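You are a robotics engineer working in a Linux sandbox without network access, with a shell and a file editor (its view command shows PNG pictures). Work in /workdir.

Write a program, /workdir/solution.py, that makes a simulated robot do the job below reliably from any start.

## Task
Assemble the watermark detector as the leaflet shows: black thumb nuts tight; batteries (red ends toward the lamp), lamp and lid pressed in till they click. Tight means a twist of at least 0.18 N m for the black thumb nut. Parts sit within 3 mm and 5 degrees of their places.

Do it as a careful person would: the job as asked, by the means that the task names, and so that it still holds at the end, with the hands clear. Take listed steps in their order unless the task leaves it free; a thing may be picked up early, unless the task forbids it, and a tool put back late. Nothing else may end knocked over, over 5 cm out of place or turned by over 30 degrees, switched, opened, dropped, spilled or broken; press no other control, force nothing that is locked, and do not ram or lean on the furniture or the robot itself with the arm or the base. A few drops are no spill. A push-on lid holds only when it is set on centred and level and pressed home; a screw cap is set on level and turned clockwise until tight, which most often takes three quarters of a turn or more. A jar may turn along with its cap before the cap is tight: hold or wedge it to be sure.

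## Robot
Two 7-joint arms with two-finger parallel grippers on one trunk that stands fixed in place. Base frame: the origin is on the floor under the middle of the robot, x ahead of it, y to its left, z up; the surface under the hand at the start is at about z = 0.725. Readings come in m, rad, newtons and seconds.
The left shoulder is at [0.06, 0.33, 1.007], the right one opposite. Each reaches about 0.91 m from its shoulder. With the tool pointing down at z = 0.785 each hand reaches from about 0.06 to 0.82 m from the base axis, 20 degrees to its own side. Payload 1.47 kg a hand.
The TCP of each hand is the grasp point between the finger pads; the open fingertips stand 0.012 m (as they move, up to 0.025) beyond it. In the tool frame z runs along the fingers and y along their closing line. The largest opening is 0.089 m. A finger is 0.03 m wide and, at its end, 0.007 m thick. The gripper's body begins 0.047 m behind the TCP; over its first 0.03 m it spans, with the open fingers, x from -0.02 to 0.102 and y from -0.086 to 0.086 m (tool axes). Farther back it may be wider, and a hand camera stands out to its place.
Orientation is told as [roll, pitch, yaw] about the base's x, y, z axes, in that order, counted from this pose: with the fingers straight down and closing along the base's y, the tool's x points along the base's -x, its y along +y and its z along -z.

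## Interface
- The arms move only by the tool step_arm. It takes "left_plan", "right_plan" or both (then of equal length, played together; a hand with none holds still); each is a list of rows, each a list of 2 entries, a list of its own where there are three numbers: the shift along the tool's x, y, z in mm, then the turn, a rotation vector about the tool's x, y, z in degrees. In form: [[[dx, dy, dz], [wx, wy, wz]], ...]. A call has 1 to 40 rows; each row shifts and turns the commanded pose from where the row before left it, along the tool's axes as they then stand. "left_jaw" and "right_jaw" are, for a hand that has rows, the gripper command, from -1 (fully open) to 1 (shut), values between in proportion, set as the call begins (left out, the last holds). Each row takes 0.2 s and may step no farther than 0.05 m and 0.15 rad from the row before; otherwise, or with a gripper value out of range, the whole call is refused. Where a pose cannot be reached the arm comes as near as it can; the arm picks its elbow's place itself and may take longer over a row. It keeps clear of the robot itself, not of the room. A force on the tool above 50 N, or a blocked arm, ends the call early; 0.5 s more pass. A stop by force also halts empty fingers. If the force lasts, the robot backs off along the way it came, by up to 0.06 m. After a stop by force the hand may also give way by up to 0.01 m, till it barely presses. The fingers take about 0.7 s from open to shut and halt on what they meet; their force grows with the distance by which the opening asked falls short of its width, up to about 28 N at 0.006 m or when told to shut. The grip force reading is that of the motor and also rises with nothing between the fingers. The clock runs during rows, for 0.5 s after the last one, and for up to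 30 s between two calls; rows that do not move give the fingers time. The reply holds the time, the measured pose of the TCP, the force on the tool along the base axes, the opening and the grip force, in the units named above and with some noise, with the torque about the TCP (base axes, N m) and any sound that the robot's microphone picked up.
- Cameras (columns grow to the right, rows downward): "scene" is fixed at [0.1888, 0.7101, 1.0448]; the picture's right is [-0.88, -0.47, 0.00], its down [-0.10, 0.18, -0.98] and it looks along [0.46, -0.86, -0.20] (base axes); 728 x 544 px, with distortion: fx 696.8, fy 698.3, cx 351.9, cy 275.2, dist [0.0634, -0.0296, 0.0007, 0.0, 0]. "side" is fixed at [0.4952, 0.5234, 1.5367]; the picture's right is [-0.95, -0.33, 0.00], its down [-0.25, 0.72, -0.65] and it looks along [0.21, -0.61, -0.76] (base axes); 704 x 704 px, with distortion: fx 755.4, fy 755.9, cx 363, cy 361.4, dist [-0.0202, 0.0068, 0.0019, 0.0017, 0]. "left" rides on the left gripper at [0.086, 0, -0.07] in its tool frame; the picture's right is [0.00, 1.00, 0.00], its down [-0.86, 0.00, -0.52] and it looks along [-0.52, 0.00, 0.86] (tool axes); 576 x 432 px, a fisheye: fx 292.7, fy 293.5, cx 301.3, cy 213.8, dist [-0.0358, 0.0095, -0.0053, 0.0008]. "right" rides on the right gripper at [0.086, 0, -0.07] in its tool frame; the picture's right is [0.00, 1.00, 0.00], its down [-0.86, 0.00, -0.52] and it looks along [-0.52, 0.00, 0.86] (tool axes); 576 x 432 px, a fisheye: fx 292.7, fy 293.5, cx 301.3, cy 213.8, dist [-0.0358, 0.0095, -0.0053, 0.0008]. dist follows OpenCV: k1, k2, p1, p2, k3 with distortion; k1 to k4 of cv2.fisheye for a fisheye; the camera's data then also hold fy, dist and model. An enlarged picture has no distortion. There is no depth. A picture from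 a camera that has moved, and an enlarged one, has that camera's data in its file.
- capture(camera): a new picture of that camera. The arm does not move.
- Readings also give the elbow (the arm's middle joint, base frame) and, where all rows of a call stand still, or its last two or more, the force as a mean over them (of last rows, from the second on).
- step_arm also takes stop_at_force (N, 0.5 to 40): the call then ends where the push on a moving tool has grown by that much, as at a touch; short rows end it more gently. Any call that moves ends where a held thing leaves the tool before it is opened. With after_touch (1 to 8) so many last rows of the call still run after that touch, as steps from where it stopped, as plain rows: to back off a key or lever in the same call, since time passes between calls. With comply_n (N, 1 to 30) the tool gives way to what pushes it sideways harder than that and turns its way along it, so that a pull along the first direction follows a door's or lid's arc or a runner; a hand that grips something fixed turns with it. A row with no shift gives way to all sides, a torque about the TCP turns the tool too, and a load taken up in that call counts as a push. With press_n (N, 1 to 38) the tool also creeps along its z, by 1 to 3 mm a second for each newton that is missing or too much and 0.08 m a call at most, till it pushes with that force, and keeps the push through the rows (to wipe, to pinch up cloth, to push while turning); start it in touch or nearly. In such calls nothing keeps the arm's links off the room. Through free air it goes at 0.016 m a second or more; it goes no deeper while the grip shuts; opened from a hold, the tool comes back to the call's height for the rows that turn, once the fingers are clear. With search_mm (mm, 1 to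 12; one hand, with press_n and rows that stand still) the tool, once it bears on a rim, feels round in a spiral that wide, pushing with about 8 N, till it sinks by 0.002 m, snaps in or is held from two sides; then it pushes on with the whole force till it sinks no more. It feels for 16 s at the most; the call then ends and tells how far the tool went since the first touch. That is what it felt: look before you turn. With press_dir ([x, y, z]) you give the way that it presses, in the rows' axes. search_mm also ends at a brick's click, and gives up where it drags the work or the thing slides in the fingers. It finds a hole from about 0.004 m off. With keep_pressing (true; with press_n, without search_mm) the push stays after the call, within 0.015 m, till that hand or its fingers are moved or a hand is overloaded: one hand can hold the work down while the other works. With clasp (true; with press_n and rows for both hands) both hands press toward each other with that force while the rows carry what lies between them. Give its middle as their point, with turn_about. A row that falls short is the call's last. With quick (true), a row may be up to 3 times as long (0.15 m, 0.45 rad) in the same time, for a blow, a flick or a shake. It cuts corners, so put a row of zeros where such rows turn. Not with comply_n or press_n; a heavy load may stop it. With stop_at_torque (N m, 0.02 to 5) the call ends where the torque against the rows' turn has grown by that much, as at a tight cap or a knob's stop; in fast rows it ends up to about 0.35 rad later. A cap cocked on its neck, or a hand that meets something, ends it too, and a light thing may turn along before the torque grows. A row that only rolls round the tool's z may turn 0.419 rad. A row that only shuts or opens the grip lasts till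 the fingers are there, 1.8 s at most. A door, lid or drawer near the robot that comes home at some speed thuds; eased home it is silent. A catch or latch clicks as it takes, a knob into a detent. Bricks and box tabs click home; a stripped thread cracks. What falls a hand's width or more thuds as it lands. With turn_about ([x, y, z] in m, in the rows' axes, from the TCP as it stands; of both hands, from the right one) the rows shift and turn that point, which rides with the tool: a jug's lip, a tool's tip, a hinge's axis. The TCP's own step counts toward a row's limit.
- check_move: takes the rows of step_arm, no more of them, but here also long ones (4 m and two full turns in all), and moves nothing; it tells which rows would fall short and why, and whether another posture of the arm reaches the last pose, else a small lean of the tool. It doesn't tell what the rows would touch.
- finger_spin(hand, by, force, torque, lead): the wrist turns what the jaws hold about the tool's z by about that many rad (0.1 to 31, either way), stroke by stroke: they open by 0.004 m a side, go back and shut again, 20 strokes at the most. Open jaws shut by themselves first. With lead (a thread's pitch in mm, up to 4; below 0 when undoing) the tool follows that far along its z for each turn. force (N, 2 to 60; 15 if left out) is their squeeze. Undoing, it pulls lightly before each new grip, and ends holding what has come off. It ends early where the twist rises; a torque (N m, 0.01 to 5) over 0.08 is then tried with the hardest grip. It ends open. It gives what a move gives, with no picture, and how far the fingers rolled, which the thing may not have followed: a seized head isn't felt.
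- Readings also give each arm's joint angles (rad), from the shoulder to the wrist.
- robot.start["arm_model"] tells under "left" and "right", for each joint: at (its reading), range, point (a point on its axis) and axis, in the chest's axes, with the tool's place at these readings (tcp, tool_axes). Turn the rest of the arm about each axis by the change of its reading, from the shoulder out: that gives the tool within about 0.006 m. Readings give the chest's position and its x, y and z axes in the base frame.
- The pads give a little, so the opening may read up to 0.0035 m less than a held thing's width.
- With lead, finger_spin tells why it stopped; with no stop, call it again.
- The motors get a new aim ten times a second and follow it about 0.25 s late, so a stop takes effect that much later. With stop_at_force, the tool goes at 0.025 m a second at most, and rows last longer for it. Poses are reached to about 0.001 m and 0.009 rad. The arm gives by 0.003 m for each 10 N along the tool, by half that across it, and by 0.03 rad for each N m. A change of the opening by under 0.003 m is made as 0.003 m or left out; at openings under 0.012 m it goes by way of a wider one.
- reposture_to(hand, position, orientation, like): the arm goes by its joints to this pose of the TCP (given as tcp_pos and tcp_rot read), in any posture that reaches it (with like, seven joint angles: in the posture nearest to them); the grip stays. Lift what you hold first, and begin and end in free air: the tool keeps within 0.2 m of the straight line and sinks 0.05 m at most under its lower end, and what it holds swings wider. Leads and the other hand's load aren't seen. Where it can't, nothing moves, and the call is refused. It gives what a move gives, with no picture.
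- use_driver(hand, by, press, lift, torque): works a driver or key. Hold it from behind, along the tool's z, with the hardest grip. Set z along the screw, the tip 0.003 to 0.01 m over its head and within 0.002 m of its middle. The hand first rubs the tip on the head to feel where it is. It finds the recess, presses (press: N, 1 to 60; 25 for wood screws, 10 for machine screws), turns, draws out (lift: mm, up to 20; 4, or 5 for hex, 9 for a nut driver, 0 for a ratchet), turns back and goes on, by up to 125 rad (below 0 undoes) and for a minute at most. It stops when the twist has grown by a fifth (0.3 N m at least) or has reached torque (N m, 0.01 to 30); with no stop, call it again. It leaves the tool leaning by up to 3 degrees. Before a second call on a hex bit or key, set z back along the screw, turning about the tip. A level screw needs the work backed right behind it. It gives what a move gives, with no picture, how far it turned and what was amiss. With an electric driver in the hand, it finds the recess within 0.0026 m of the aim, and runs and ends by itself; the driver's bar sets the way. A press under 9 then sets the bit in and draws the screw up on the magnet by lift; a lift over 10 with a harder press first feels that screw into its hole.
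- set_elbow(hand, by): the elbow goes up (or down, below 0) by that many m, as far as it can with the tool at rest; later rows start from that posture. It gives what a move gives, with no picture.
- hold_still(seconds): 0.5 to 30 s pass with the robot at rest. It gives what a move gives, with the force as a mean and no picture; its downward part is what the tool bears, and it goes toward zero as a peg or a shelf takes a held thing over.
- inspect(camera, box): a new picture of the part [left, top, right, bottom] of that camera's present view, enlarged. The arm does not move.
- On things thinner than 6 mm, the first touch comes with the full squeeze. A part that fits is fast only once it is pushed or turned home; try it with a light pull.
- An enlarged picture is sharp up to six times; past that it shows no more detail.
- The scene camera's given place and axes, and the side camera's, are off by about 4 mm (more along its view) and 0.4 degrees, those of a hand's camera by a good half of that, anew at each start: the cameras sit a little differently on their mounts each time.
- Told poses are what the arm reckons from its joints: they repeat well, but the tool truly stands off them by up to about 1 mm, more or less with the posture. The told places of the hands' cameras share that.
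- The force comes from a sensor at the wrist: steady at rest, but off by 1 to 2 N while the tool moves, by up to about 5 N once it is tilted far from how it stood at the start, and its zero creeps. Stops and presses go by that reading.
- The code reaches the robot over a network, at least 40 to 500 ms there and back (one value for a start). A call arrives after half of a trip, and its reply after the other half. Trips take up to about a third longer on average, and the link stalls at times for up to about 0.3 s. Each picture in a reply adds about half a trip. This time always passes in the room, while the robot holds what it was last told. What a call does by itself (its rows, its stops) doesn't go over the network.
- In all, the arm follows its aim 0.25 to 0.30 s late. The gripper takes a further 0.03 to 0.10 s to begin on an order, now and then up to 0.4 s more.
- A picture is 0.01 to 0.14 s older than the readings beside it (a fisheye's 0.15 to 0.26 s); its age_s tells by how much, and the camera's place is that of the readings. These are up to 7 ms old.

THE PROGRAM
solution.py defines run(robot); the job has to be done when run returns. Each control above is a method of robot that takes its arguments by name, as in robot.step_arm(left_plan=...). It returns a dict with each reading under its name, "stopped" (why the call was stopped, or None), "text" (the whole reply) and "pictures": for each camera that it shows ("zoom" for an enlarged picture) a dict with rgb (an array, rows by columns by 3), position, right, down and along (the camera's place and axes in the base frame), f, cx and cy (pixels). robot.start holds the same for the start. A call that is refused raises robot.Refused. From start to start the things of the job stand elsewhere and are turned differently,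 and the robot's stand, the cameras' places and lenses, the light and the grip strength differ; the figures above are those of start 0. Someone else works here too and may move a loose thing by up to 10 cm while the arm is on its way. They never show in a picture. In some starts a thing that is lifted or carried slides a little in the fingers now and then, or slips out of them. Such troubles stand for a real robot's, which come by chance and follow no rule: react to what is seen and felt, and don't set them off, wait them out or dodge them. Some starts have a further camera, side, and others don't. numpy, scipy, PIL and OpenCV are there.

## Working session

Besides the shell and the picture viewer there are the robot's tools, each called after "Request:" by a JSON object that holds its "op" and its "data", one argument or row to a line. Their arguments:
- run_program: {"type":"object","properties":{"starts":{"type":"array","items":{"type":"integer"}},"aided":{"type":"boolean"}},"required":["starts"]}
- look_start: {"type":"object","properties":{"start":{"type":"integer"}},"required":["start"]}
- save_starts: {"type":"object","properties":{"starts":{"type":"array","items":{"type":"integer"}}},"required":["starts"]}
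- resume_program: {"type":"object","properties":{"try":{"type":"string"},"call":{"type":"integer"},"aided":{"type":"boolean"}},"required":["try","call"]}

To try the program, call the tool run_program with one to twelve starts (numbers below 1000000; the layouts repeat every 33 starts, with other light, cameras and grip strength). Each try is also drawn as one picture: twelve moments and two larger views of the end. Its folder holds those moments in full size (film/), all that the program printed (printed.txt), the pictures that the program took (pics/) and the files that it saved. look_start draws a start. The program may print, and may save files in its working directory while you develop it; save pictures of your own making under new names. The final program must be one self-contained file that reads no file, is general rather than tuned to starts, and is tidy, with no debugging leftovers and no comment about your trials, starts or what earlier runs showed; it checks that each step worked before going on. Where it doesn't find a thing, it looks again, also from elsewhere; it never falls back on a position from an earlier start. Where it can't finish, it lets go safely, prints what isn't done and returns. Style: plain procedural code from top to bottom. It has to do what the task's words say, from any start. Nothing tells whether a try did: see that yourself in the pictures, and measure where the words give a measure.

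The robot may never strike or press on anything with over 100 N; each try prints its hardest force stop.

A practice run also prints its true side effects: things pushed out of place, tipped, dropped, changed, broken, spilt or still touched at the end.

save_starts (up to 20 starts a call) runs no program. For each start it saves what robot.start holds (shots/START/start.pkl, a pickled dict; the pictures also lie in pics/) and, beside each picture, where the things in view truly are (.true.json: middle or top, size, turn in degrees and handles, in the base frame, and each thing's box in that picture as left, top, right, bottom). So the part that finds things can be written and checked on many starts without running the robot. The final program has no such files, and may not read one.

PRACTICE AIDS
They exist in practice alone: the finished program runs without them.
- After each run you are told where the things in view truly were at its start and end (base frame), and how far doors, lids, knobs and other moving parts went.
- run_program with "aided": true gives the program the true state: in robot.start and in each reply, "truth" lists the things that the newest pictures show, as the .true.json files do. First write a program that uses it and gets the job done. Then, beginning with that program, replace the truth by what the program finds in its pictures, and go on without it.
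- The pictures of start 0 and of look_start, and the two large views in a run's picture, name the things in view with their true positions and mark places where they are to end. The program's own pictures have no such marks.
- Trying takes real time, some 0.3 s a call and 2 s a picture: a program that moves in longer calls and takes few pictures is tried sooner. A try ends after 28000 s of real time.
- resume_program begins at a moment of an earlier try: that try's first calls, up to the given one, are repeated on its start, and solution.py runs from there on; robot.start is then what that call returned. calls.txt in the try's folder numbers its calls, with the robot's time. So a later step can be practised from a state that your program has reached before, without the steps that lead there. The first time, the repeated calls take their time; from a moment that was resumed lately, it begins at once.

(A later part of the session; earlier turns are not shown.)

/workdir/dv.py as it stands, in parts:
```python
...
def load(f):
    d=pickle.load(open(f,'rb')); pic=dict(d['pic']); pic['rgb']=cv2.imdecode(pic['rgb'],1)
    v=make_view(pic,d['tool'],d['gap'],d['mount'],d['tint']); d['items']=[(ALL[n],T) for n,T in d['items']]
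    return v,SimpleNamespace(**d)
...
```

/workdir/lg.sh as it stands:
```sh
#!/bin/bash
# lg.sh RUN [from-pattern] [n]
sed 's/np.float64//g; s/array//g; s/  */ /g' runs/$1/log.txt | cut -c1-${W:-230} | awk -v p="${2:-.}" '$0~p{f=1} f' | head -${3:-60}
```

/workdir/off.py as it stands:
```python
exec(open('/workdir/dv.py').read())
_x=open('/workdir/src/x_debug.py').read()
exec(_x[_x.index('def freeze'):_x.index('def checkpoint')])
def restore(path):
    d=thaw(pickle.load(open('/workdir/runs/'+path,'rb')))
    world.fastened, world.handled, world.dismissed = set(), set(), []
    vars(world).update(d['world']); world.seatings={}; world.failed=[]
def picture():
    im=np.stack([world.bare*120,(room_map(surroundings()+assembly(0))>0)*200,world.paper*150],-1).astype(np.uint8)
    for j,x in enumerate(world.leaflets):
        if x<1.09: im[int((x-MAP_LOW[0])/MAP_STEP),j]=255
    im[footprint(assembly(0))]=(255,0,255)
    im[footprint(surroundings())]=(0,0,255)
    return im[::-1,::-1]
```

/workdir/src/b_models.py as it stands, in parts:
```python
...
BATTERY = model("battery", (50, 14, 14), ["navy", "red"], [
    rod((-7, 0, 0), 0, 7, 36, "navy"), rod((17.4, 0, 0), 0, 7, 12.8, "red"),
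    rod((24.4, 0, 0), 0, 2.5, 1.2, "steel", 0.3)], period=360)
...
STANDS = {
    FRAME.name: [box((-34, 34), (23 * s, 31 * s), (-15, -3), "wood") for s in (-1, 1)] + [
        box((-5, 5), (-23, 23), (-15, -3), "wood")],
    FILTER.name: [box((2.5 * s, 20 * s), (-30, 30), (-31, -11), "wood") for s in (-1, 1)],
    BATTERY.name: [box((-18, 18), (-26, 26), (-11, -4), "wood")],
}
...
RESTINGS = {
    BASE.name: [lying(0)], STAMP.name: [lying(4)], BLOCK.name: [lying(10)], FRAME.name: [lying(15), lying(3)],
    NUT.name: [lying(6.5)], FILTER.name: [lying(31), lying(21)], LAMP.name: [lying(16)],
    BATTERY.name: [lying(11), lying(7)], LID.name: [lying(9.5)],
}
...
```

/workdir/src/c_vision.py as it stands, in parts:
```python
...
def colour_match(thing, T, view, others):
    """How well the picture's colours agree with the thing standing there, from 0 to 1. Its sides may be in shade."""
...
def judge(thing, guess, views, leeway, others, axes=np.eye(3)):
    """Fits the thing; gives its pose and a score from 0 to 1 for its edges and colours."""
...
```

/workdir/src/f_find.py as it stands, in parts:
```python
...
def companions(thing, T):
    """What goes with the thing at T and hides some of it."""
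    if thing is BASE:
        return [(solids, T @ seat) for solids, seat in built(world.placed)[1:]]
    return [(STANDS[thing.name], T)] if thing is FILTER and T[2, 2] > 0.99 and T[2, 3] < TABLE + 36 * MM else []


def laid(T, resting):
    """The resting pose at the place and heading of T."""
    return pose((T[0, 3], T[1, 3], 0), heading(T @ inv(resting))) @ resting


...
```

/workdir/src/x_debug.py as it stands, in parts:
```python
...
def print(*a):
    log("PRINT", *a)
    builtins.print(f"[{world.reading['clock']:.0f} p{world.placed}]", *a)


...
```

```bash
cd /workdir && W=260 ./lg.sh 036_start163 'STEP 7' 90 | cut -c1-260
```

```text
[802 #439] STEP 7 battery
[802 #439] CHECKPOINT 7 call 439
[802 #439] way ('left', (0.88), 'w', 50, 'grip', ([ 0. , 4.31, 22.73, -119.28, -119.28, -15.7 ]), 'part', ([701.77, 289.46, 732. ]), 'goal', None)
[802 #439] calibrated left ['right', 'left'] [-1.74 0.87 -4.38 -0.06 0.05 0.05]
[808 #441] sight v074_sight battery [0.84 0.86 0.79] at [700.67 290.83 736.19] -100 base None
[816 #446] closed tcp [703.1 289.8 754.4] F [0.0, -0.4, 0.0] T [0.09, 0.0, 0.0] gap 0.05 gf 27.8 j7 -0.47
[829 #450] measure v075_measure battery [0.56 0.87 0.88 0.1 0.03] at [593.41 -40.49 796.38] 93 base 0.95 held [ 1.43 0.42 -4.11 0.07 0.16 -0.05] base [584.42 20.26 724.85 92.67]
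[831 #452] measure v076_measure battery [0.85 0.91 0.92 0.13 0.13] at [599.89 -40.16 771.25] 93 base 0.94 held [ 1.31 0.19 -4.06 0.08 0.16 -0.09] base [584.49 20.05 724.99 92.61]
[833 #454] measure v077_measure battery [0.8 0.79 0.79 0.27 0.04] at [597.35 -40.51 767.09] 93 base 0.94 held [ 1.6 0.34 -4.12 0.21 0.16 -0.19] base [584.43 20.13 725.02 92.62]
[842 #461] play left 5 {'stop_at_force': 5} tcp [589. -41.2 778.8] F [0.2, 0.0, 0.7] T [-0.01, 0.0, 0.01] gap 0.05 gf 27.9 j7 1.96 ['stopped in row 5 (left hand): the force on the tool changed by as much as was asked; the commanded pose now li']
[842 #461] lowered True (0.0094,) tcp [589. -41.2 778.8] F [0.2, 0.0, 0.7] T [-0.01, 0.0, 0.01] gap 0.05 gf 27.9 j7 1.96 [ 0.41 -0.82 8.11 -0.42 -0.08 0.21]
[845 #464] measure v078_measure battery [0.83 0.88 0.88 0.34 0.38] at [598.7 -41.57 763.62] 92 base 0.94 held [ 1.41 -0.09 -4.08 0.09 0.16 -0.11] base [584.38 19.78 724.83 92.61]
[854 #471] play left 5 {'stop_at_force': 5} tcp [588.1 -41.8 778.5] F [0.3, -0.5, 0.8] T [0.05, -0.02, 0.01] gap 0.05 gf 28.1 j7 1.97 ['stopped in row 5 (left hand): the force on the tool changed by as much as was asked; the commanded pose now li']
[854 #471] lowered True (0.0094,) tcp [588.1 -41.8 778.5] F [0.3, -0.5, 0.8] T [0.05, -0.02, 0.01] gap 0.05 gf 28.1 j7 1.97 [-0.21 0.01 7.88 0.16 -0.19 0.08]
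[857 #474] measure v079_measure battery [0.83 0.87 0.87 0.35 0.38] at [598.18 -41.08 764.01] 93 base 0.92 held [ 1.56 -0.04 -4.03 -0.05 0.16 0. ] base [584.33 19.89 724.97 92.61]
[866 #481] play left 5 {'stop_at_force': 5} tcp [588.6 -42. 778.2] F [-0.2, -0.3, 0.6] T [0.02, -0.01, 0.01] gap 0.05 gf 28.1 j7 1.97 ['stopped in row 5 (left hand): the force on the tool changed by as much as was asked; the commanded pose now li']
[866 #481] lowered True (0.0094,) tcp [588.6 -42. 778.2] F [-0.2, -0.3, 0.6] T [0.02, -0.01, 0.01] gap 0.05 gf 28.1 j7 1.97 [-0.58 -0.43 7.41 -0.01 0.06 -0.04]
[869 #484] measure v080_measure battery [0.79 0.87 0.88 0.32 0.34] at [598.77 -39.97 763.89] 93 base 0.89 held [ 1.63 0.2 -3.99 -0.15 0.16 0.08] base [584.25 20.11 724.79 92.61]
[872 #486] play left 5 {'stop_at_force': 5} tcp [588. -41.8 778.5] F [0.3, -0.8, 0.1] T [0.12, 0.04, 0.01] gap 0.05 gf 27.6 j7 1.97 ['stopped in row 5 (left hand): the force on the tool changed by as much as was asked; the commanded pose now li']
[872 #486] lowered True (0.0094,) tcp [588. -41.8 778.5] F [0.3, -0.8, 0.1] T [0.12, 0.04, 0.01] gap 0.05 gf 27.6 j7 1.97 [-0.29 0.17 7.85 -0.01 -0.14 -0.11]
[875 #489] measure v081_measure battery [0.83 0.87 0.87 0.38 0.38] at [598.18 -40.44 763.94] 93 base 0.93 held [ 1.37 -0.01 -3.94 -0.13 0.17 0.04] base [584.35 20.12 725. 92.6 ]
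[882 #494] play left 5 {'stop_at_force': 5} tcp [588.5 -40.9 778.3] F [0.1, -0.3, 0.5] T [0.1, 0.03, -0.01] gap 0.05 gf 27.7 j7 1.97 ['stopped in row 5 (left hand): the force on the tool changed by as much as was asked; the commanded pose now li']
[882 #494] lowered True (0.0094,) tcp [588.5 -40.9 778.3] F [0.1, -0.3, 0.5] T [0.1, 0.03, -0.01] gap 0.05 gf 27.7 j7 1.97 [ 0.38 -0.55 7.39 -0. -0.13 -0.06]
[884 #497] measure v082_measure battery [0.84 0.89 0.89 0.31 0.9 ] at [599.18 -40.07 763.84] 93 base 0.94 held [ 1.2 0.31 -3.9 -0.11 0.17 -0.01] base [584.09 20.02 724.99 92.62]
[894 #504] play left 5 {'stop_at_force': 5} tcp [586.9 -42.4 778.7] F [0.1, 0.2, -0.1] T [0.08, 0.04, 0.01] gap 0.05 gf 28.1 j7 1.97 ['stopped in row 5 (left hand): the force on the tool changed by as much as was asked; the commanded pose now li']
[894 #504] lowered True (0.0094,) tcp [586.9 -42.4 778.7] F [0.1, 0.2, -0.1] T [0.08, 0.04, 0.01] gap 0.05 gf 28.1 j7 1.97 [-0.64 0.72 7.77 -0. -0.11 -0.03]
[896 #507] measure v083_measure battery [0.84 0.87 0.88 0.38 0.39] at [598.25 -41.01 764.11] 93 base 0.94 held [ 0.95 0.04 -3.84 -0.14 0.17 -0.03] base [584.39 19.98 724.93 92.61]
[905 #514] play left 5 {'stop_at_force': 5} tcp [587.2 -40.8 778.4] F [0.0, -0.4, 0.1] T [0.08, -0.01, 0.0] gap 0.05 gf 27.8 j7 1.98 ['stopped in row 6 (left hand): the force on the tool changed by as much as was asked; the commanded pose now li']
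[905 #514] lowered True (0.0094,) tcp [587.2 -40.8 778.4] F [0.0, -0.4, 0.1] T [0.08, -0.01, 0.0] gap 0.05 gf 27.8 j7 1.98 [ 0.66 0.46 7.42 0.29 0.15 -0. ]
[908 #517] measure v084_measure battery [0.84 0.88 0.88 0.47 0.47] at [598.54 -40.57 764.23] 93 base 0.86 held [ 0.8 0.05 -3.79 -0.16 0.17 -0.05] base [584.41 19.98 724.91 92.6 ]
[915 #522] play left 5 {'stop_at_force': 5} tcp [588.1 -42.1 778.4] F [0.2, -0.2, 0.4] T [0.05, 0.04, 0.0] gap 0.05 gf 28.0 j7 1.98 ['stopped in row 5 (left hand): the force on the tool changed by as much as was asked; the commanded pose now li']
[915 #522] lowered True (0.0094,) tcp [588.1 -42.1 778.4] F [0.2, -0.2, 0.4] T [0.05, 0.04, 0.0] gap 0.05 gf 28.0 j7 1.98 [-0.56 -0.61 7.43 0. -0.16 0.09]
[918 #525] measure v085_measure battery [0.85 0.88 0.88 0.55 0.37] at [598.11 -40.5 764.16] 93 base 0.95 held [ 0.72 0.09 -3.72 -0.13 0.17 -0.11] base [584.63 20.04 724.98 92.62]
[926 #531] play left 5 {'stop_at_force': 5} tcp [589.1 -42. 778. ] F [-0.1, -0.4, 0.0] T [0.05, -0.02, 0.0] gap 0.05 gf 27.4 j7 1.98 ['stopped in row 5 (left hand): the force on the tool changed by as much as was asked; the commanded pose now li']
[926 #531] lowered True (0.0094,) tcp [589.1 -42. 778. ] F [-0.1, -0.4, 0.0] T [0.05, -0.02, 0.0] gap 0.05 gf 27.4 j7 1.98 [-0.53 -1.47 6.91 -0.06 -0.13 0.07]
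[929 #534] measure v086_measure battery [0.85 0.87 0.87 0.4 0.17] at [598.61 -40.7 764.82] 93 base 0.9 held [ 0.41 -0.09 -3.67 -0.1 0.18 -0.17] base [584.71 19.71 725.33 92.66]
[938 #541] play left 5 {'stop_at_force': 5} tcp [585.8 -42.1 778.4] F [0.2, -0.7, 0.1] T [0.11, 0.0, 0.02] gap 0.05 gf 27.9 j7 1.98 ['stopped in row 6 (left hand): the force on the tool changed by as much as was asked; the commanded pose now li']
[938 #541] lowered True (0.0094,) tcp [585.8 -42.1 778.4] F [0.2, -0.7, 0.1] T [0.11, 0.0, 0.02] gap 0.05 gf 27.9 j7 1.98 [-0.44 1.65 6.89 0.01 0.18 -0.08]
[941 #544] measure v087_measure battery [0.86 0.89 0.89 0.33 0.35] at [598. -40.88 765.03] 92 base 0.86 held [ 0.62 0.32 -3.6 -0.16 0.18 -0.13] base [584.51 20.17 725.06 92.65]
[950 #551] play left 5 {'stop_at_force': 5} tcp [588.4 -40.6 778.4] F [0.4, -0.8, 0.7] T [0.14, 0.03, -0.01] gap 0.05 gf 27.5 j7 1.99 ['stopped in row 5 (left hand): the force on the tool changed by as much as was asked; the commanded pose now li']
[950 #551] lowered True (0.0094,) tcp [588.4 -40.6 778.4] F [0.4, -0.8, 0.7] T [0.14, 0.03, -0.01] gap 0.05 gf 27.5 j7 1.99 [ 0.93 -0.99 7.09 0.01 0.01 -0.11]
[953 #554] measure v088_measure battery [0.84 0.87 0.88 0.33 0.32] at [597.46 -39.22 764.51] 93 base 0.91 held [ 1.25 0.23 -3.51 -0.16 0.19 -0.17] base [584.17 20.2 724.79 92.61]
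[958 #558] play left 5 {'stop_at_force': 5} tcp [586.8 -42.7 779.2] F [0.0, 0.7, 0.1] T [0.03, 0.06, 0.0] gap 0.05 gf 28.1 j7 1.98 ['stopped in row 5 (left hand): the force on the tool changed by as much as was asked; the commanded pose now li']
[958 #558] lowered True (0.0094,) tcp [586.8 -42.7 779.2] F [0.0, 0.7, 0.1] T [0.03, 0.06, 0.0] gap 0.05 gf 28.1 j7 1.98 [-1.22 0.92 8.09 -0.1 0.07 0.09]
[961 #561] measure v089_measure battery [0.86 0.88 0.88 0.38 0.32] at [599.15 -40.73 763.93] 93 base 0.94 held [ 0.36 0.24 -3.45 -0.17 0.19 -0.2 ] base [584.39 20.11 725.05 92.62]
[970 #568] play left 5 {'stop_at_force': 5} tcp [586.4 -40.9 778.2] F [0.1, -0.2, 0.6] T [0.1, 0.07, 0.01] gap 0.05 gf 28.0 j7 1.99 ['stopped in row 6 (left hand): the force on the tool changed by as much as was asked; the commanded pose now li']
[970 #568] lowered True (0.0094,) tcp [586.4 -40.9 778.2] F [0.1, -0.2, 0.6] T [0.1, 0.07, 0.01] gap 0.05 gf 28.0 j7 1.99 [0.63 0.66 6.72 0.19 0.34 0.1 ]
[973 #571] measure v090_measure battery [0.86 0.89 0.89 0.33 0.16] at [598.19 -40.37 764.96] 93 base 0.87 held [ 0.59 0.41 -3.38 -0.17 0.19 -0.24] base [584.42 20.32 724.98 92.63]
[982 #578] play left 5 {'stop_at_force': 5} tcp [588.7 -42.7 779.1] F [0.0, 0.0, -0.2] T [0.09, 0.01, 0.01] gap 0.05 gf 27.6 j7 2.00 ['stopped in row 5 (left hand): the force on the tool changed by as much as was asked; the commanded pose now li']
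[982 #578] lowered True (0.0094,) tcp [588.7 -42.7 779.1] F [0.0, 0.0, -0.2] T [0.09, 0.01, 0.01] gap 0.05 gf 27.6 j7 2.00 [-1.19 -1.28 7.62 0.19 -0.34 -0.38]
[984 #579] PRINT Trouble: the battery does not go into its seat
[988 #581] PUT ASIDE tcp [588.4 -43.3 874.7] F [0.1, -0.2, -0.5] T [0.04, 0.01, 0.0] gap 0.05 gf 28.1 j7 2.05
[995 #583] play left 12 {'stop_at_force': 4} tcp [457. -8. 750.8] F [0.1, 0.1, 0.3] T [0.05, 0.06, 0.02] gap 0.05 gf 27.9 j7 1.47 ['stopped in row 11 (left hand): the force on the tool changed by as much as was asked; the commanded pose now l']
[995 #583] lowered True (0.035, 4, 0.003) tcp [457. -8. 750.8] F [0.1, 0.1, 0.3] T [0.05, 0.06, 0.02] gap 0.05 gf 27.9 j7 1.47 [ 41.49 134.15 -22.49 14.66 3.71 27.06]
[998 #585] STEP 7 battery
[998 #585] way ('left', (0.88), 'w', 50, 'grip', ([ 0. , 4.31, 22.73, -119.28, -119.28, -15.7 ]), 'part', ([460.82, -5.39, 732. ]), 'goal', None)
[998 #585] calibrated left ['right', 'left'] [-1.74 0.87 -4.38 -0.06 0.05 0.05]
[1000 #587] sight v091_sight battery [0.92 0.92 0.92 0.17] at [460.37 -6.62 732.01] 120 base None
[1008 #592] closed tcp [457.4 -8.9 754.7] F [-0.3, -0.2, 0.2] T [0.05, -0.04, 0.02] gap 0.05 gf 27.9 j7 1.47
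[1014 #595] measure v092_measure battery [0.88 0.87 0.87 0.88 0.88] at [595.54 -40.63 792.82] 93 base 0.94 held [ 0.62 0.31 0.06 0.12 -0.01 -0.1 ] base [584.56 19.98 725.03 92.72]
[1017 #597] measure v093_measure battery [0.68 0.8 0.8 0.84 0.17] at [595.61 -41.12 772.97] 93 base 0.95 held [ 1.23 0.22 -0.5 -0.01 0.04 0.04] base [584.49 20.21 725.08 92.65]
[1019 #599] measure v094_measure battery [0.83 0.87 0.88 0.88 0.1 ] at [597.4 -40.53 764.34] 93 base 0.94 held [ 1.31 0.2 -0.45 0.05 0.04 -0.03] base [584.24 19.94 724.97 92.63]
[1028 #606] play left 5 {'stop_at_force': 5} tcp [588.3 -41.3 779.6] F [0.3, -0.8, 0.0] T [0.05, -0.02, 0.01] gap 0.05 gf 27.5 j7 2.00 ['stopped in row 6 (left hand): the force on the tool changed by as much as was asked; the commanded pose now li']
[1028 #606] lowered True (0.0094,) tcp [588.3 -41.3 779.6] F [0.3, -0.8, 0.0] T [0.05, -0.02, 0.01] gap 0.05 gf 27.5 j7 2.00 [ 0.32 -0.51 5.25 -0.07 0.04 -0.01]
[1034 #610] seat_height 5.6935 v095_seat battery [0.9 0.9 0.9 0.9 0.11] at [597.18 -40.81 759.17] 93 base 0.87
[1034 #610] calibrated left ['right', 'left'] [-1.74 0.87 -4.38 -0.06 0.05 0.05]
[1046 #613] play left 21 {'stop_at_force': 20} tcp [598.8 -40.8 784.2] F [-4.1, 5.2, 17.2] T [0.25, 0.17, -0.06] gap 0.0 gf 22.9 j7 0.52 ['heard: snap']
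[1046 #613] lowered False (0.0206, 20, 0.001) tcp [598.8 -40.8 784.2] F [-4.1, 5.2, 17.2] T [0.25, 0.17, -0.06] gap 0.0 gf 22.9 j7 0.52 
[1048 #614] STEP 8 battery
[1048 #614] CHECKPOINT 8 call 614
[1048 #614] way ('left', (7.41), 'w', 14, 'grip', ([ 4.96, -0. , 25. , -0. , 165.01, -0. ]), 'part', ([752.76, 280.03, 732. ]), 'goal', (([460., -5.]), 180))
[1048 #614] calibrated left ['right', 'left'] [-1.74 0.87 -4.38 -0.06 0.05 0.05]
[1060 #617] sight FAILED v096_sight battery [0.7 0.82 0.83 0.82] at [752.31 281.25 735.51] -100 base None
[1060 #617] PRINT Trouble: the battery lies otherwise than it seemed
[1065 #620] STEP 8 battery
[1065 #620] way ('left', (5.61), 'w', 50, 'grip', ([ 0. , -6. , 19.62, 127.29, 127.29, 0. ]), 'part', ([752.38, 281.67, 736.01]), 'goal', (([475., 45.]), 140))
[1065 #620] calibrated left ['right', 'left'] [-1.74 0.87 -4.38 -0.06 0.05 0.05]
[1072 #622] sight v097_sight battery [0.76 0.74 0.77] at [750.19 281.49 732.8 ] -100 base None
[1079 #626] closed tcp [746.7 282.5 756.2] F [-0.2, 0.0, -0.1] T [0.01, -0.01, 0.0] gap 0.05 gf 27.6 j7 -0.15
[1094 #630] play left 12 {'stop_at_force': 4} tcp [477.9 50.3 752.5] F [-0.4, -0.3, 0.4] T [0.08, -0.01, 0.0] gap 0.05 gf 27.3 j7 1.04 ['stopped in row 11 (left hand): the force on the tool changed by as much as was asked; the commanded pose now l']
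[1094 #630] lowered True (0.035, 4, 0.003) tcp [477.9 50.3 752.5] F [-0.4, -0.3, 0.4] T [0.08, -0.01, 0.0] gap 0.05 gf 27.3 j7 1.04 
[1097 #632] way ('left', (0.88), 'w', 50, 'grip', ([ 0. , 4.31, 22.73, -119.28, -119.28, -15.7 ]), 'part', ([474.35, 45.93, 732. ]), 'goal', None)
[1097 #632] calibrated left ['right', 'left'] [-1.74 0.87 -4.38 -0.06 0.05 0.05]
[1101 #634] sight v098_sight battery [0.93 0.93 0.93 0.18] at [475.57 46.27 732.01] 140 base None
[1108 #638] closed tcp [472.1 43. 754.9] F [-0.1, -0.3, 0.1] T [0.05, -0.01, 0.01] gap 0.05 gf 27.8 j7 1.24
[1115 #641] measure v099_measure battery [0.94 0.93 0.93 0.94 0.15] at [577.39 -42.36 791.95] 92 base 0.98 held [-0.83 -0.24 0.05 -0.15 0.04 0.14] base [584.33 19.82 724.98 92.7 ]
[1117 #643] measure v100_measure battery [0.88 0.84 0.84 0.84 0.23] at [576.98 -42.62 772.33] 92 base 0.95 held [-0.32 0.05 0.04 -0.21 0.04 0.22] base [584.28 19.96 724.86 92.69]
[1119 #645] measure v101_measure battery [0.91 0.82 0.85 0.56 0.3 ] at [577.76 -42.25 765.06] 92 base 0.95 held [-1.21 0.2 0.01 -0.13 0.04 0.13] base [584.48 19.98 725.04 92.68]
[1128 #652] play left 5 {'stop_at_force': 5} tcp [567.2 -42.2 779.8] F [0.2, -0.5, 0.6] T [0.07, -0.02, 0.01] gap 0.05 gf 27.9 j7 1.96 ['stopped in row 6 (left hand): the force on the tool changed by as much as was asked; the commanded pose now li']
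[1128 #652] lowered True (0.0094,) tcp [567.2 -42.2 779.8] F [0.2, -0.5, 0.6] T [0.07, -0.02, 0.01] gap 0.05 gf 27.9 j7 1.96 [ 0.34 -0.62 4.92 -0.07 0.16 -0. ]
```

```bash
cd /workdir && cat /tmp/t18.txt | tail -12; grep -B1 'FOUND battery' runs/03[46]*/log.txt | sed 's/np.float64//g; s/array//g; s/  */ /g' | cut -c1-170 | grep -v '^--' | head -90
```

```text
036_start155/v081 green filt 0.71 [730.66  15.09 756.  ] up [0. 0. 1.] moved 0.0 0 11s
036_start155/v085 green filt 0.0 [789.32 277.13 749.  ] up [0. 1. 0.] moved 15.5 0 11s
036_start155/v087 green filt 0.01 [517.65 -14.48 761.44] up [-0.46 -0.72 -0.52] moved 22.5 150 11s
036_start155/v090 green filt 0.75 [730.26  15.03 756.  ] up [0. 0. 1.] moved 0.0 0 10s
036_start155/v094 green filt 0.0 [768.04 276.9  749.  ] up [ 0. -1. -0.] moved 18.9 180 11s
036_start155/v096 green filt 0.01 [526.85 -17.58 767.44] up [ 0.38  0.92 -0.03] moved 7.7 4 11s
036_start155/v099 green filt 0.75 [730.68  15.05 756.  ] up [0. 0. 1.] moved 0.0 0 11s
036_start155/v102 green filt 0.01 [773.44 276.8  746.  ] up [ 0. -0. -1.] moved 4.9 93 12s
036_start155/v104 green filt 0.91 [757.17   7.92 756.  ] up [0. 0. 1.] moved 0.0 0 11s
036_start155/v108 green filt 0.01 [809.94 279.73 749.  ] up [0. 1. 0.] moved 34.5 2 11s
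036_start155/v110 green filt 0.89 [756.85   7.65 756.  ] up [0. 0. 1.] moved 0.0 0 11s
036_start157/v028 stamp plat 0.82 [ 553.2 -109.5  729. ] up [ 0.  0. -1.] moved 0.0 0 11s
runs/034_start133/log.txt-[11 #24] recognise v022_rec battery [0.74 0.87] at [660.72 234.3 731.65] -97 base None
runs/034_start133/log.txt:[11 #24] FOUND battery [660.72 234.3 732. ] -97
runs/034_start133/log.txt-[11 #25] recognise v023_rec battery [0.7 0.81] at [712.76 228.42 731.57] -97 base None
runs/034_start133/log.txt:[11 #25] FOUND battery [712.76 228.42 732. ] -97
runs/034_start135/log.txt-[11 #18] recognise v016_rec battery [0.86 0.7 ] at [624.75 325.6 737.15] -105 base None
runs/034_start135/log.txt:[11 #18] FOUND battery [624.75 325.6 736. ] -105
runs/034_start135/log.txt-[11 #19] recognise v017_rec battery [0.85 0.67] at [675.6 312.04 736.99] -105 base None
runs/034_start135/log.txt:[11 #19] FOUND battery [675.6 312.04 736. ] -105
runs/034_start141/log.txt-[20 #32] recognise v029_rec battery [0.78 0.83] at [837.25 161.59 731.29] -58 base None
runs/034_start141/log.txt:[20 #32] FOUND battery [835.77 161.53 736. ] -58
runs/034_start141/log.txt-[20 #33] recognise v030_rec battery [0.72 0.82] at [881.17 189.39 731.45] -58 base None
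runs/034_start141/log.txt:[20 #33] FOUND battery [881.17 189.39 732. ] -58
runs/034_start144/log.txt-[12 #17] recognise v015_rec battery [0.79 0.83] at [714.9 320.05 732.53] -92 base None
runs/034_start144/log.txt:[12 #17] FOUND battery [712.67 319.01 736. ] -92
runs/034_start144/log.txt-[12 #18] recognise v016_rec battery [0.71 0.72] at [767.89 318.58 732.29] -92 base None
runs/034_start144/log.txt:[12 #18] FOUND battery [764.62 317.37 736. ] -92
runs/034_start147/log.txt-[11 #17] recognise v015_rec battery [0.87 0.85] at [613.02 264. 734.86] -86 base None
runs/034_start147/log.txt:[11 #17] FOUND battery [613.02 264. 736. ] -86
runs/034_start147/log.txt-[11 #18] recognise v016_rec battery [0.85 0.77] at [664.87 267.43 735.42] -86 base None
runs/034_start147/log.txt:[11 #18] FOUND battery [664.87 267.43 736. ] -86
runs/034_start149/log.txt-[11 #14] recognise v012_rec battery [0.72 0.81] at [640.9 297.27 732.11] -89 base None
runs/034_start149/log.txt:[11 #14] FOUND battery [639.2 296.39 736. ] -89
runs/034_start149/log.txt-[11 #15] recognise v013_rec battery [0.71 0.77] at [693.13 298.41 732.63] -89 base None
runs/034_start149/log.txt:[11 #15] FOUND battery [690.91 297.56 736. ] -89
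runs/034_start150/log.txt-[11 #14] recognise v012_rec battery [0.73 0.6 0.6 0.6 0.6 0.6 ] at [624.13 343.53 736.11] -93 base None
runs/034_start150/log.txt:[11 #14] FOUND battery [624.13 343.53 736. ] -93
runs/034_start150/log.txt-[11 #15] recognise v013_rec battery [0.74 0.59 0.59 0.59 0.59 0.59] at [676.36 340.5 736.69] -93 base None
runs/034_start150/log.txt:[11 #15] FOUND battery [676.36 340.5 736. ] -93
runs/034_start151/log.txt-[12 #17] recognise v015_rec battery [0.72 0.84] at [697.23 274.81 732.19] -93 base None
runs/034_start151/log.txt:[12 #17] FOUND battery [697.23 274.81 732. ] -93
runs/034_start151/log.txt-[12 #18] recognise v016_rec battery [0.66 0.74] at [749.66 271.77 732.02] -93 base None
runs/034_start151/log.txt:[12 #18] FOUND battery [746.34 271.11 736. ] -93
runs/034_start152/log.txt-[11 #17] recognise v015_rec battery [0.65 0.74] at [742.56 306.94 731.92] -103 base None
runs/034_start152/log.txt:[11 #17] FOUND battery [739.56 306.02 736. ] -103
runs/034_start152/log.txt-[11 #18] recognise v016_rec battery [0.6 0.6 0.64 0.6 0.6 0.71] at [793.12 295.52 731.92] -103 base None
runs/034_start152/log.txt:[11 #18] FOUND battery [789.98 294.61 736. ] -104
runs/034_start153/log.txt-[12 #19] recognise v017_rec battery [0.93 0.86] at [699.83 219.77 736.62] -91 base None
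runs/034_start153/log.txt:[12 #19] FOUND battery [699.83 219.77 736. ] -91
runs/034_start153/log.txt-[12 #20] recognise v018_rec battery [0.88 0.81] at [752.28 219.58 736.41] -91 base None
runs/034_start153/log.txt:[12 #20] FOUND battery [752.28 219.58 736. ] -91
runs/036_start154/log.txt-[12 #21] recognise v019_rec battery [0.87 0.87] at [621.09 147.87 731.92] -127 base None
runs/036_start154/log.txt:[12 #21] FOUND battery [619.99 148.26 736. ] -127
runs/036_start154/log.txt-[12 #22] recognise v020_rec battery [0.83 0.83] at [662.58 116.38 732.49] -127 base None
runs/036_start154/log.txt:[12 #22] FOUND battery [661.31 116.94 736. ] -127
runs/036_start155/log.txt-[10 #18] recognise v016_rec battery [0.76 0.95] at [592.98 222.51 732.25] -113 base None
runs/036_start155/log.txt:[10 #18] FOUND battery [592.98 222.51 732. ] -113
runs/036_start155/log.txt-[10 #19] recognise v017_rec battery [0.9 0.89] at [639.77 202.04 734.84] -113 base None
runs/036_start155/log.txt:[10 #19] FOUND battery [639.77 202.04 736. ] -113
runs/036_start157/log.txt-[15 #19] recognise v016_rec battery [0.77 0.76] at [789.48 330.34 735.67] -64 base None
runs/036_start157/log.txt:[15 #19] FOUND battery [789.48 330.34 736. ] -64
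runs/036_start157/log.txt-[15 #20] recognise v017_rec battery [0.82 0.76] at [743.16 307.98 735.24] -64 base None
runs/036_start157/log.txt:[15 #20] FOUND battery [743.16 307.98 736. ] -64
runs/036_start158/log.txt-[11 #18] recognise v016_rec battery [0.76 0.77] at [649.85 165.73 731.32] -80 base None
runs/036_start158/log.txt:[11 #18] FOUND battery [647.62 166.18 736. ] -80
runs/036_start158/log.txt-[11 #19] recognise v017_rec battery [0.73 0.78] at [700.75 174.52 731.92] -80 base None
runs/036_start158/log.txt:[11 #19] FOUND battery [698.32 174.89 736. ] -80
runs/036_start159/log.txt-[12 #24] recognise v022_rec battery [0.87 0.89] at [721.09 175.05 732.18] -109 base None
runs/036_start159/log.txt:[12 #24] FOUND battery [718.84 175.37 736. ] -109
runs/036_start159/log.txt-[12 #25] recognise v023_rec battery [0.85 0.87] at [770.34 157.7 732.15] -109 base None
runs/036_start159/log.txt:[12 #25] FOUND battery [767.72 158.15 736. ] -109
runs/036_start160/log.txt-[12 #15] recognise v013_rec battery [0.75 0.85] at [540.95 292.21 730.45] -63 base None
runs/036_start160/log.txt:[12 #15] FOUND battery [540.95 292.21 732. ] -63
runs/036_start160/log.txt-[12 #16] recognise v014_rec battery [0.71 0.9 ] at [587.36 315.76 730.15] -63 base None
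runs/036_start160/log.txt:[12 #16] FOUND battery [587.36 315.76 732. ] -63
runs/036_start161/log.txt-[11 #17] recognise v015_rec battery [0.81 0.96] at [593.82 227.23 731.63] -108 base None
runs/036_start161/log.txt:[11 #17] FOUND battery [593.82 227.23 732. ] -108
runs/036_start161/log.txt-[11 #18] recognise v016_rec battery [0.75 0.88] at [643.71 210.97 731.28] -108 base None
runs/036_start161/log.txt:[11 #18] FOUND battery [643.71 210.97 732. ] -108
runs/036_start162/log.txt-[11 #16] recognise v014_rec battery [0.69 0.79] at [670.81 262.95 731.94] -92 base None
runs/036_start162/log.txt:[11 #16] FOUND battery [670.81 262.95 732. ] -92
runs/036_start162/log.txt-[11 #17] recognise v015_rec battery [0.62 0.72] at [722.52 260.79 731.87] -92 base None
runs/036_start162/log.txt:[11 #17] FOUND battery [719.62 260.31 736. ] -92
runs/036_start163/log.txt-[15 #21] recognise v018_rec battery [0.63 0.76] at [701.77 289.46 731.61] -100 base None
runs/036_start163/log.txt:[15 #21] FOUND battery [701.77 289.46 732. ] -100
runs/036_start163/log.txt-[15 #22] recognise v019_rec battery [0.64 0.76] at [752.76 280.03 731.77] -100 base None
runs/036_start163/log.txt:[15 #22] FOUND battery [752.76 280.03 732. ] -100
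runs/036_start164/log.txt-[12 #15] recognise v013_rec battery [0.59 0.61 0.58 0.61 0.54 0.77] at [639.05 223.08 730.94] -59 base None
runs/036_start164/log.txt:[12 #15] FOUND battery [639.05 223.08 732. ] -59
runs/036_start164/log.txt-[12 #16] recognise v014_rec battery [0.48 0.49 0.48 0.47 0.47 0.72] at [683.14 249.5 731.18] -60 base None
runs/036_start164/log.txt:[12 #16] FOUND battery [683.14 249.5 732. ] -60
```

```bash
cd /workdir && cat dv.py; cat > t23.py <<'EOF'
exec(open('/workdir/off.py').read())
for f in [f for r in sys.argv[1].split(',') for p in ('rec','sight') for f in sorted(glob.glob(f'runs/{r}*/v*_{p}.pkl'))]:
    v,d=load(f)
    if not d.items: continue
    th,T=d.items[0]
    if th.name not in STANDS or abs(T[2,2])<0.9 and th is not BATTERY: continue
    T0=laid(T,RESTINGS[th.name][0])
    sc=judge(th,T,[v],(1,1,1,1,1,1),companions(th,T))[1]
    if sc<0.4: continue
    s=colour_match(SimpleNamespace(solids=STANDS[th.name],half=th.half*1.3),T0,v,[(th.solids,T0)])
    print(f[5:],th.name[:8],T[:3,3]*1000,round(sc,2),'stand',round(s,2),flush=True)
EOF
timeout 550 python3 t23.py 036,033 > /tmp/t23.txt; sort -k2,2 -s /tmp/t23.txt | awk '{print $2, $NF}' | sort | awk '{a[$1]=a[$1]" "$2} END{for(k in a) print k, a[k]}'
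```

```text
import glob,pickle,json,time,sys
exec(''.join(open(f).read() for f in sorted(glob.glob('/workdir/src/[a-g]_*.py'))))
np.set_printoptions(precision=2, suppress=True, linewidth=250)
ALL={t.name:t for t in (BASE,STAMP,BLOCK,FRAME,NUT,FILTER,LAMP,BATTERY,LID)}
def load(f):
    d=pickle.load(open(f,'rb')); pic=dict(d['pic']); pic['rgb']=cv2.imdecode(pic['rgb'],1)
    v=make_view(pic,d['tool'],d['gap'],d['mount'],d['tint']); d['items']=[(ALL[n],T) for n,T in d['items']]
    return v,SimpleNamespace(**d)
def six(T): return untwist(T)*np.repeat([1000,57.3],3)
def draw(view,items,others=[],gamma=0.7):
    im=(255*(view.rgb[...,::-1]/255)**gamma).astype(np.uint8).copy()
    for th,T in items:
        seen=outline(th,T,view,[o for o in others if o[0] is not th.solids]+[view.hand])
        if seen.count<3: continue
        _,_,off,found,px=find_edges(view,seen,0.6*MM)
        for a,o,f in zip(pixels(view,seen.place),off,found): cv2.circle(im,(int(a[0]*16),int(a[1]*16)),16,(0,255,0) if f and abs(o)<max(.35*MM,.8*px) else (0,0,255),-1,cv2.LINE_AA,4)
    return im
def montage(ims,cols,out='/tmp/m.png',sc=1):
    H=max(i.shape[0] for i in ims);W=max(i.shape[1] for i in ims)
    M=np.zeros(((len(ims)+cols-1)//cols*H,cols*W,3),np.uint8)
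    for k,i in enumerate(ims): M[k//cols*H:k//cols*H+i.shape[0],k%cols*W:k%cols*W+i.shape[1]]=i
    cv2.imwrite(out,cv2.resize(M,None,fx=sc,fy=sc,interpolation=cv2.INTER_AREA))
battery  0.0 0.0 0.0 0.0 0.0 0.0 0.0 0.0 0.01 0.01 0.01 0.38 0.38 0.39 0.43 0.43 0.44 0.45 0.46 0.55 0.57 0.58 0.59 0.6 0.61 0.61 0.62 0.63 0.64 0.64 0.65 0.65 0.66 0.66 0.67 0.67 0.67 0.67 0.67 0.67 0.68 0.68 0.68 0.68 0.68 0.69 0.69 0.69 0.7 0.7 0.7 0.7 0.7 0.71 0.71 0.71 0.72 0.72 0.72 0.73 0.73 0.73 0.76
green  0.0 0.0 0.02 0.35 0.35 0.63 0.7 0.74 0.76 0.76 0.79 0.8 0.85 0.87 0.9 0.91 0.91 0.93 0.93 0.94 0.94 0.95 0.95 0.95 0.95 0.96 0.98 0.98 0.98 0.99 0.99 0.99 0.99 0.99 0.99 0.99 0.99 1.0
blue  0.0 0.0 0.0 0.0 0.3 0.4 0.4 0.44 0.5 0.51 0.51 0.58 0.63 0.7 0.71 0.72 0.74 0.74 0.76 0.77 0.78 0.8 0.83 0.84 0.85 0.85 0.85 0.88 0.89 0.89 0.89 0.9 0.95 0.96
```

```bash
cd /workdir && awk '$NF<0.42' /tmp/t23.txt
```

```text
036_start159/v023_rec.pkl battery [770.34 157.7  732.15] 0.87 stand 0.38
036_start160/v008_rec.pkl blue cla [ 655.77 -171.56  731.62] 0.52 stand 0.4
036_start160/v020_rec.pkl blue cla [ 655.8  -171.78  732.59] 0.85 stand 0.4
036_start162/v015_rec.pkl battery [722.52 260.79 731.87] 0.71 stand 0.39
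036_start163/v019_rec.pkl battery [752.76 280.03 731.77] 0.77 stand 0.38
036_start164/v020_rec.pkl blue cla [ 641.82 -223.21  730.35] 0.87 stand 0.3
036_start154/v101_sight.pkl battery [520.61  12.78 732.43] 0.95 stand 0.0
036_start155/v106_sight.pkl green fi [757.82   6.71 755.9 ] 0.94 stand 0.35
036_start155/v112_sight.pkl green fi [757.73   6.76 756.54] 0.93 stand 0.35
036_start163/v091_sight.pkl battery [460.37  -6.62 732.01] 0.92 stand 0.0
036_start163/v098_sight.pkl battery [475.57  46.27 732.01] 0.89 stand 0.0
033_start111/v054_rec.pkl battery [627.36 -29.67 732.44] 0.54 stand 0.01
033_start111/v057_rec.pkl battery [638.38 -29.06 736.53] 0.62 stand 0.01
033_start117/v077_rec.pkl battery [520.25 -14.83 736.39] 0.59 stand 0.01
033_start117/v080_rec.pkl battery [ 618.24 -363.87  731.93] 0.5 stand 0.0
033_start117/v094_rec.pkl battery [ 618.4  -364.12  731.8 ] 0.69 stand 0.0
033_start102/v059_sight.pkl blue cla [ 613.84 -105.75  727.9 ] 0.99 stand 0.0
033_start102/v063_sight.pkl blue cla [573.94 -37.5  740.3 ] 0.48 stand 0.0
033_start108/v063_sight.pkl blue cla [ 636.77 -187.32  745.04] 0.94 stand 0.0
033_start111/v015_sight.pkl green fi [681.35 193.57 746.16] 0.98 stand 0.0
033_start114/v053_sight.pkl battery [616.6   98.17 732.06] 0.86 stand 0.0
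033_start114/v054_sight.pkl battery [541.31  55.38 732.  ] 0.92 stand 0.0
033_start114/v063_sight.pkl battery [624.89 177.86 732.25] 0.92 stand 0.0
033_start116/v361_sight.pkl blue cla [490.06 -60.69 727.82] 0.99 stand 0.0
033_start117/v018_sight.pkl green fi [507.14  75.4  771.96] 0.61 stand 0.02
033_start117/v019_sight.pkl green fi [619.6   29.43 746.37] 0.97 stand 0.0
```

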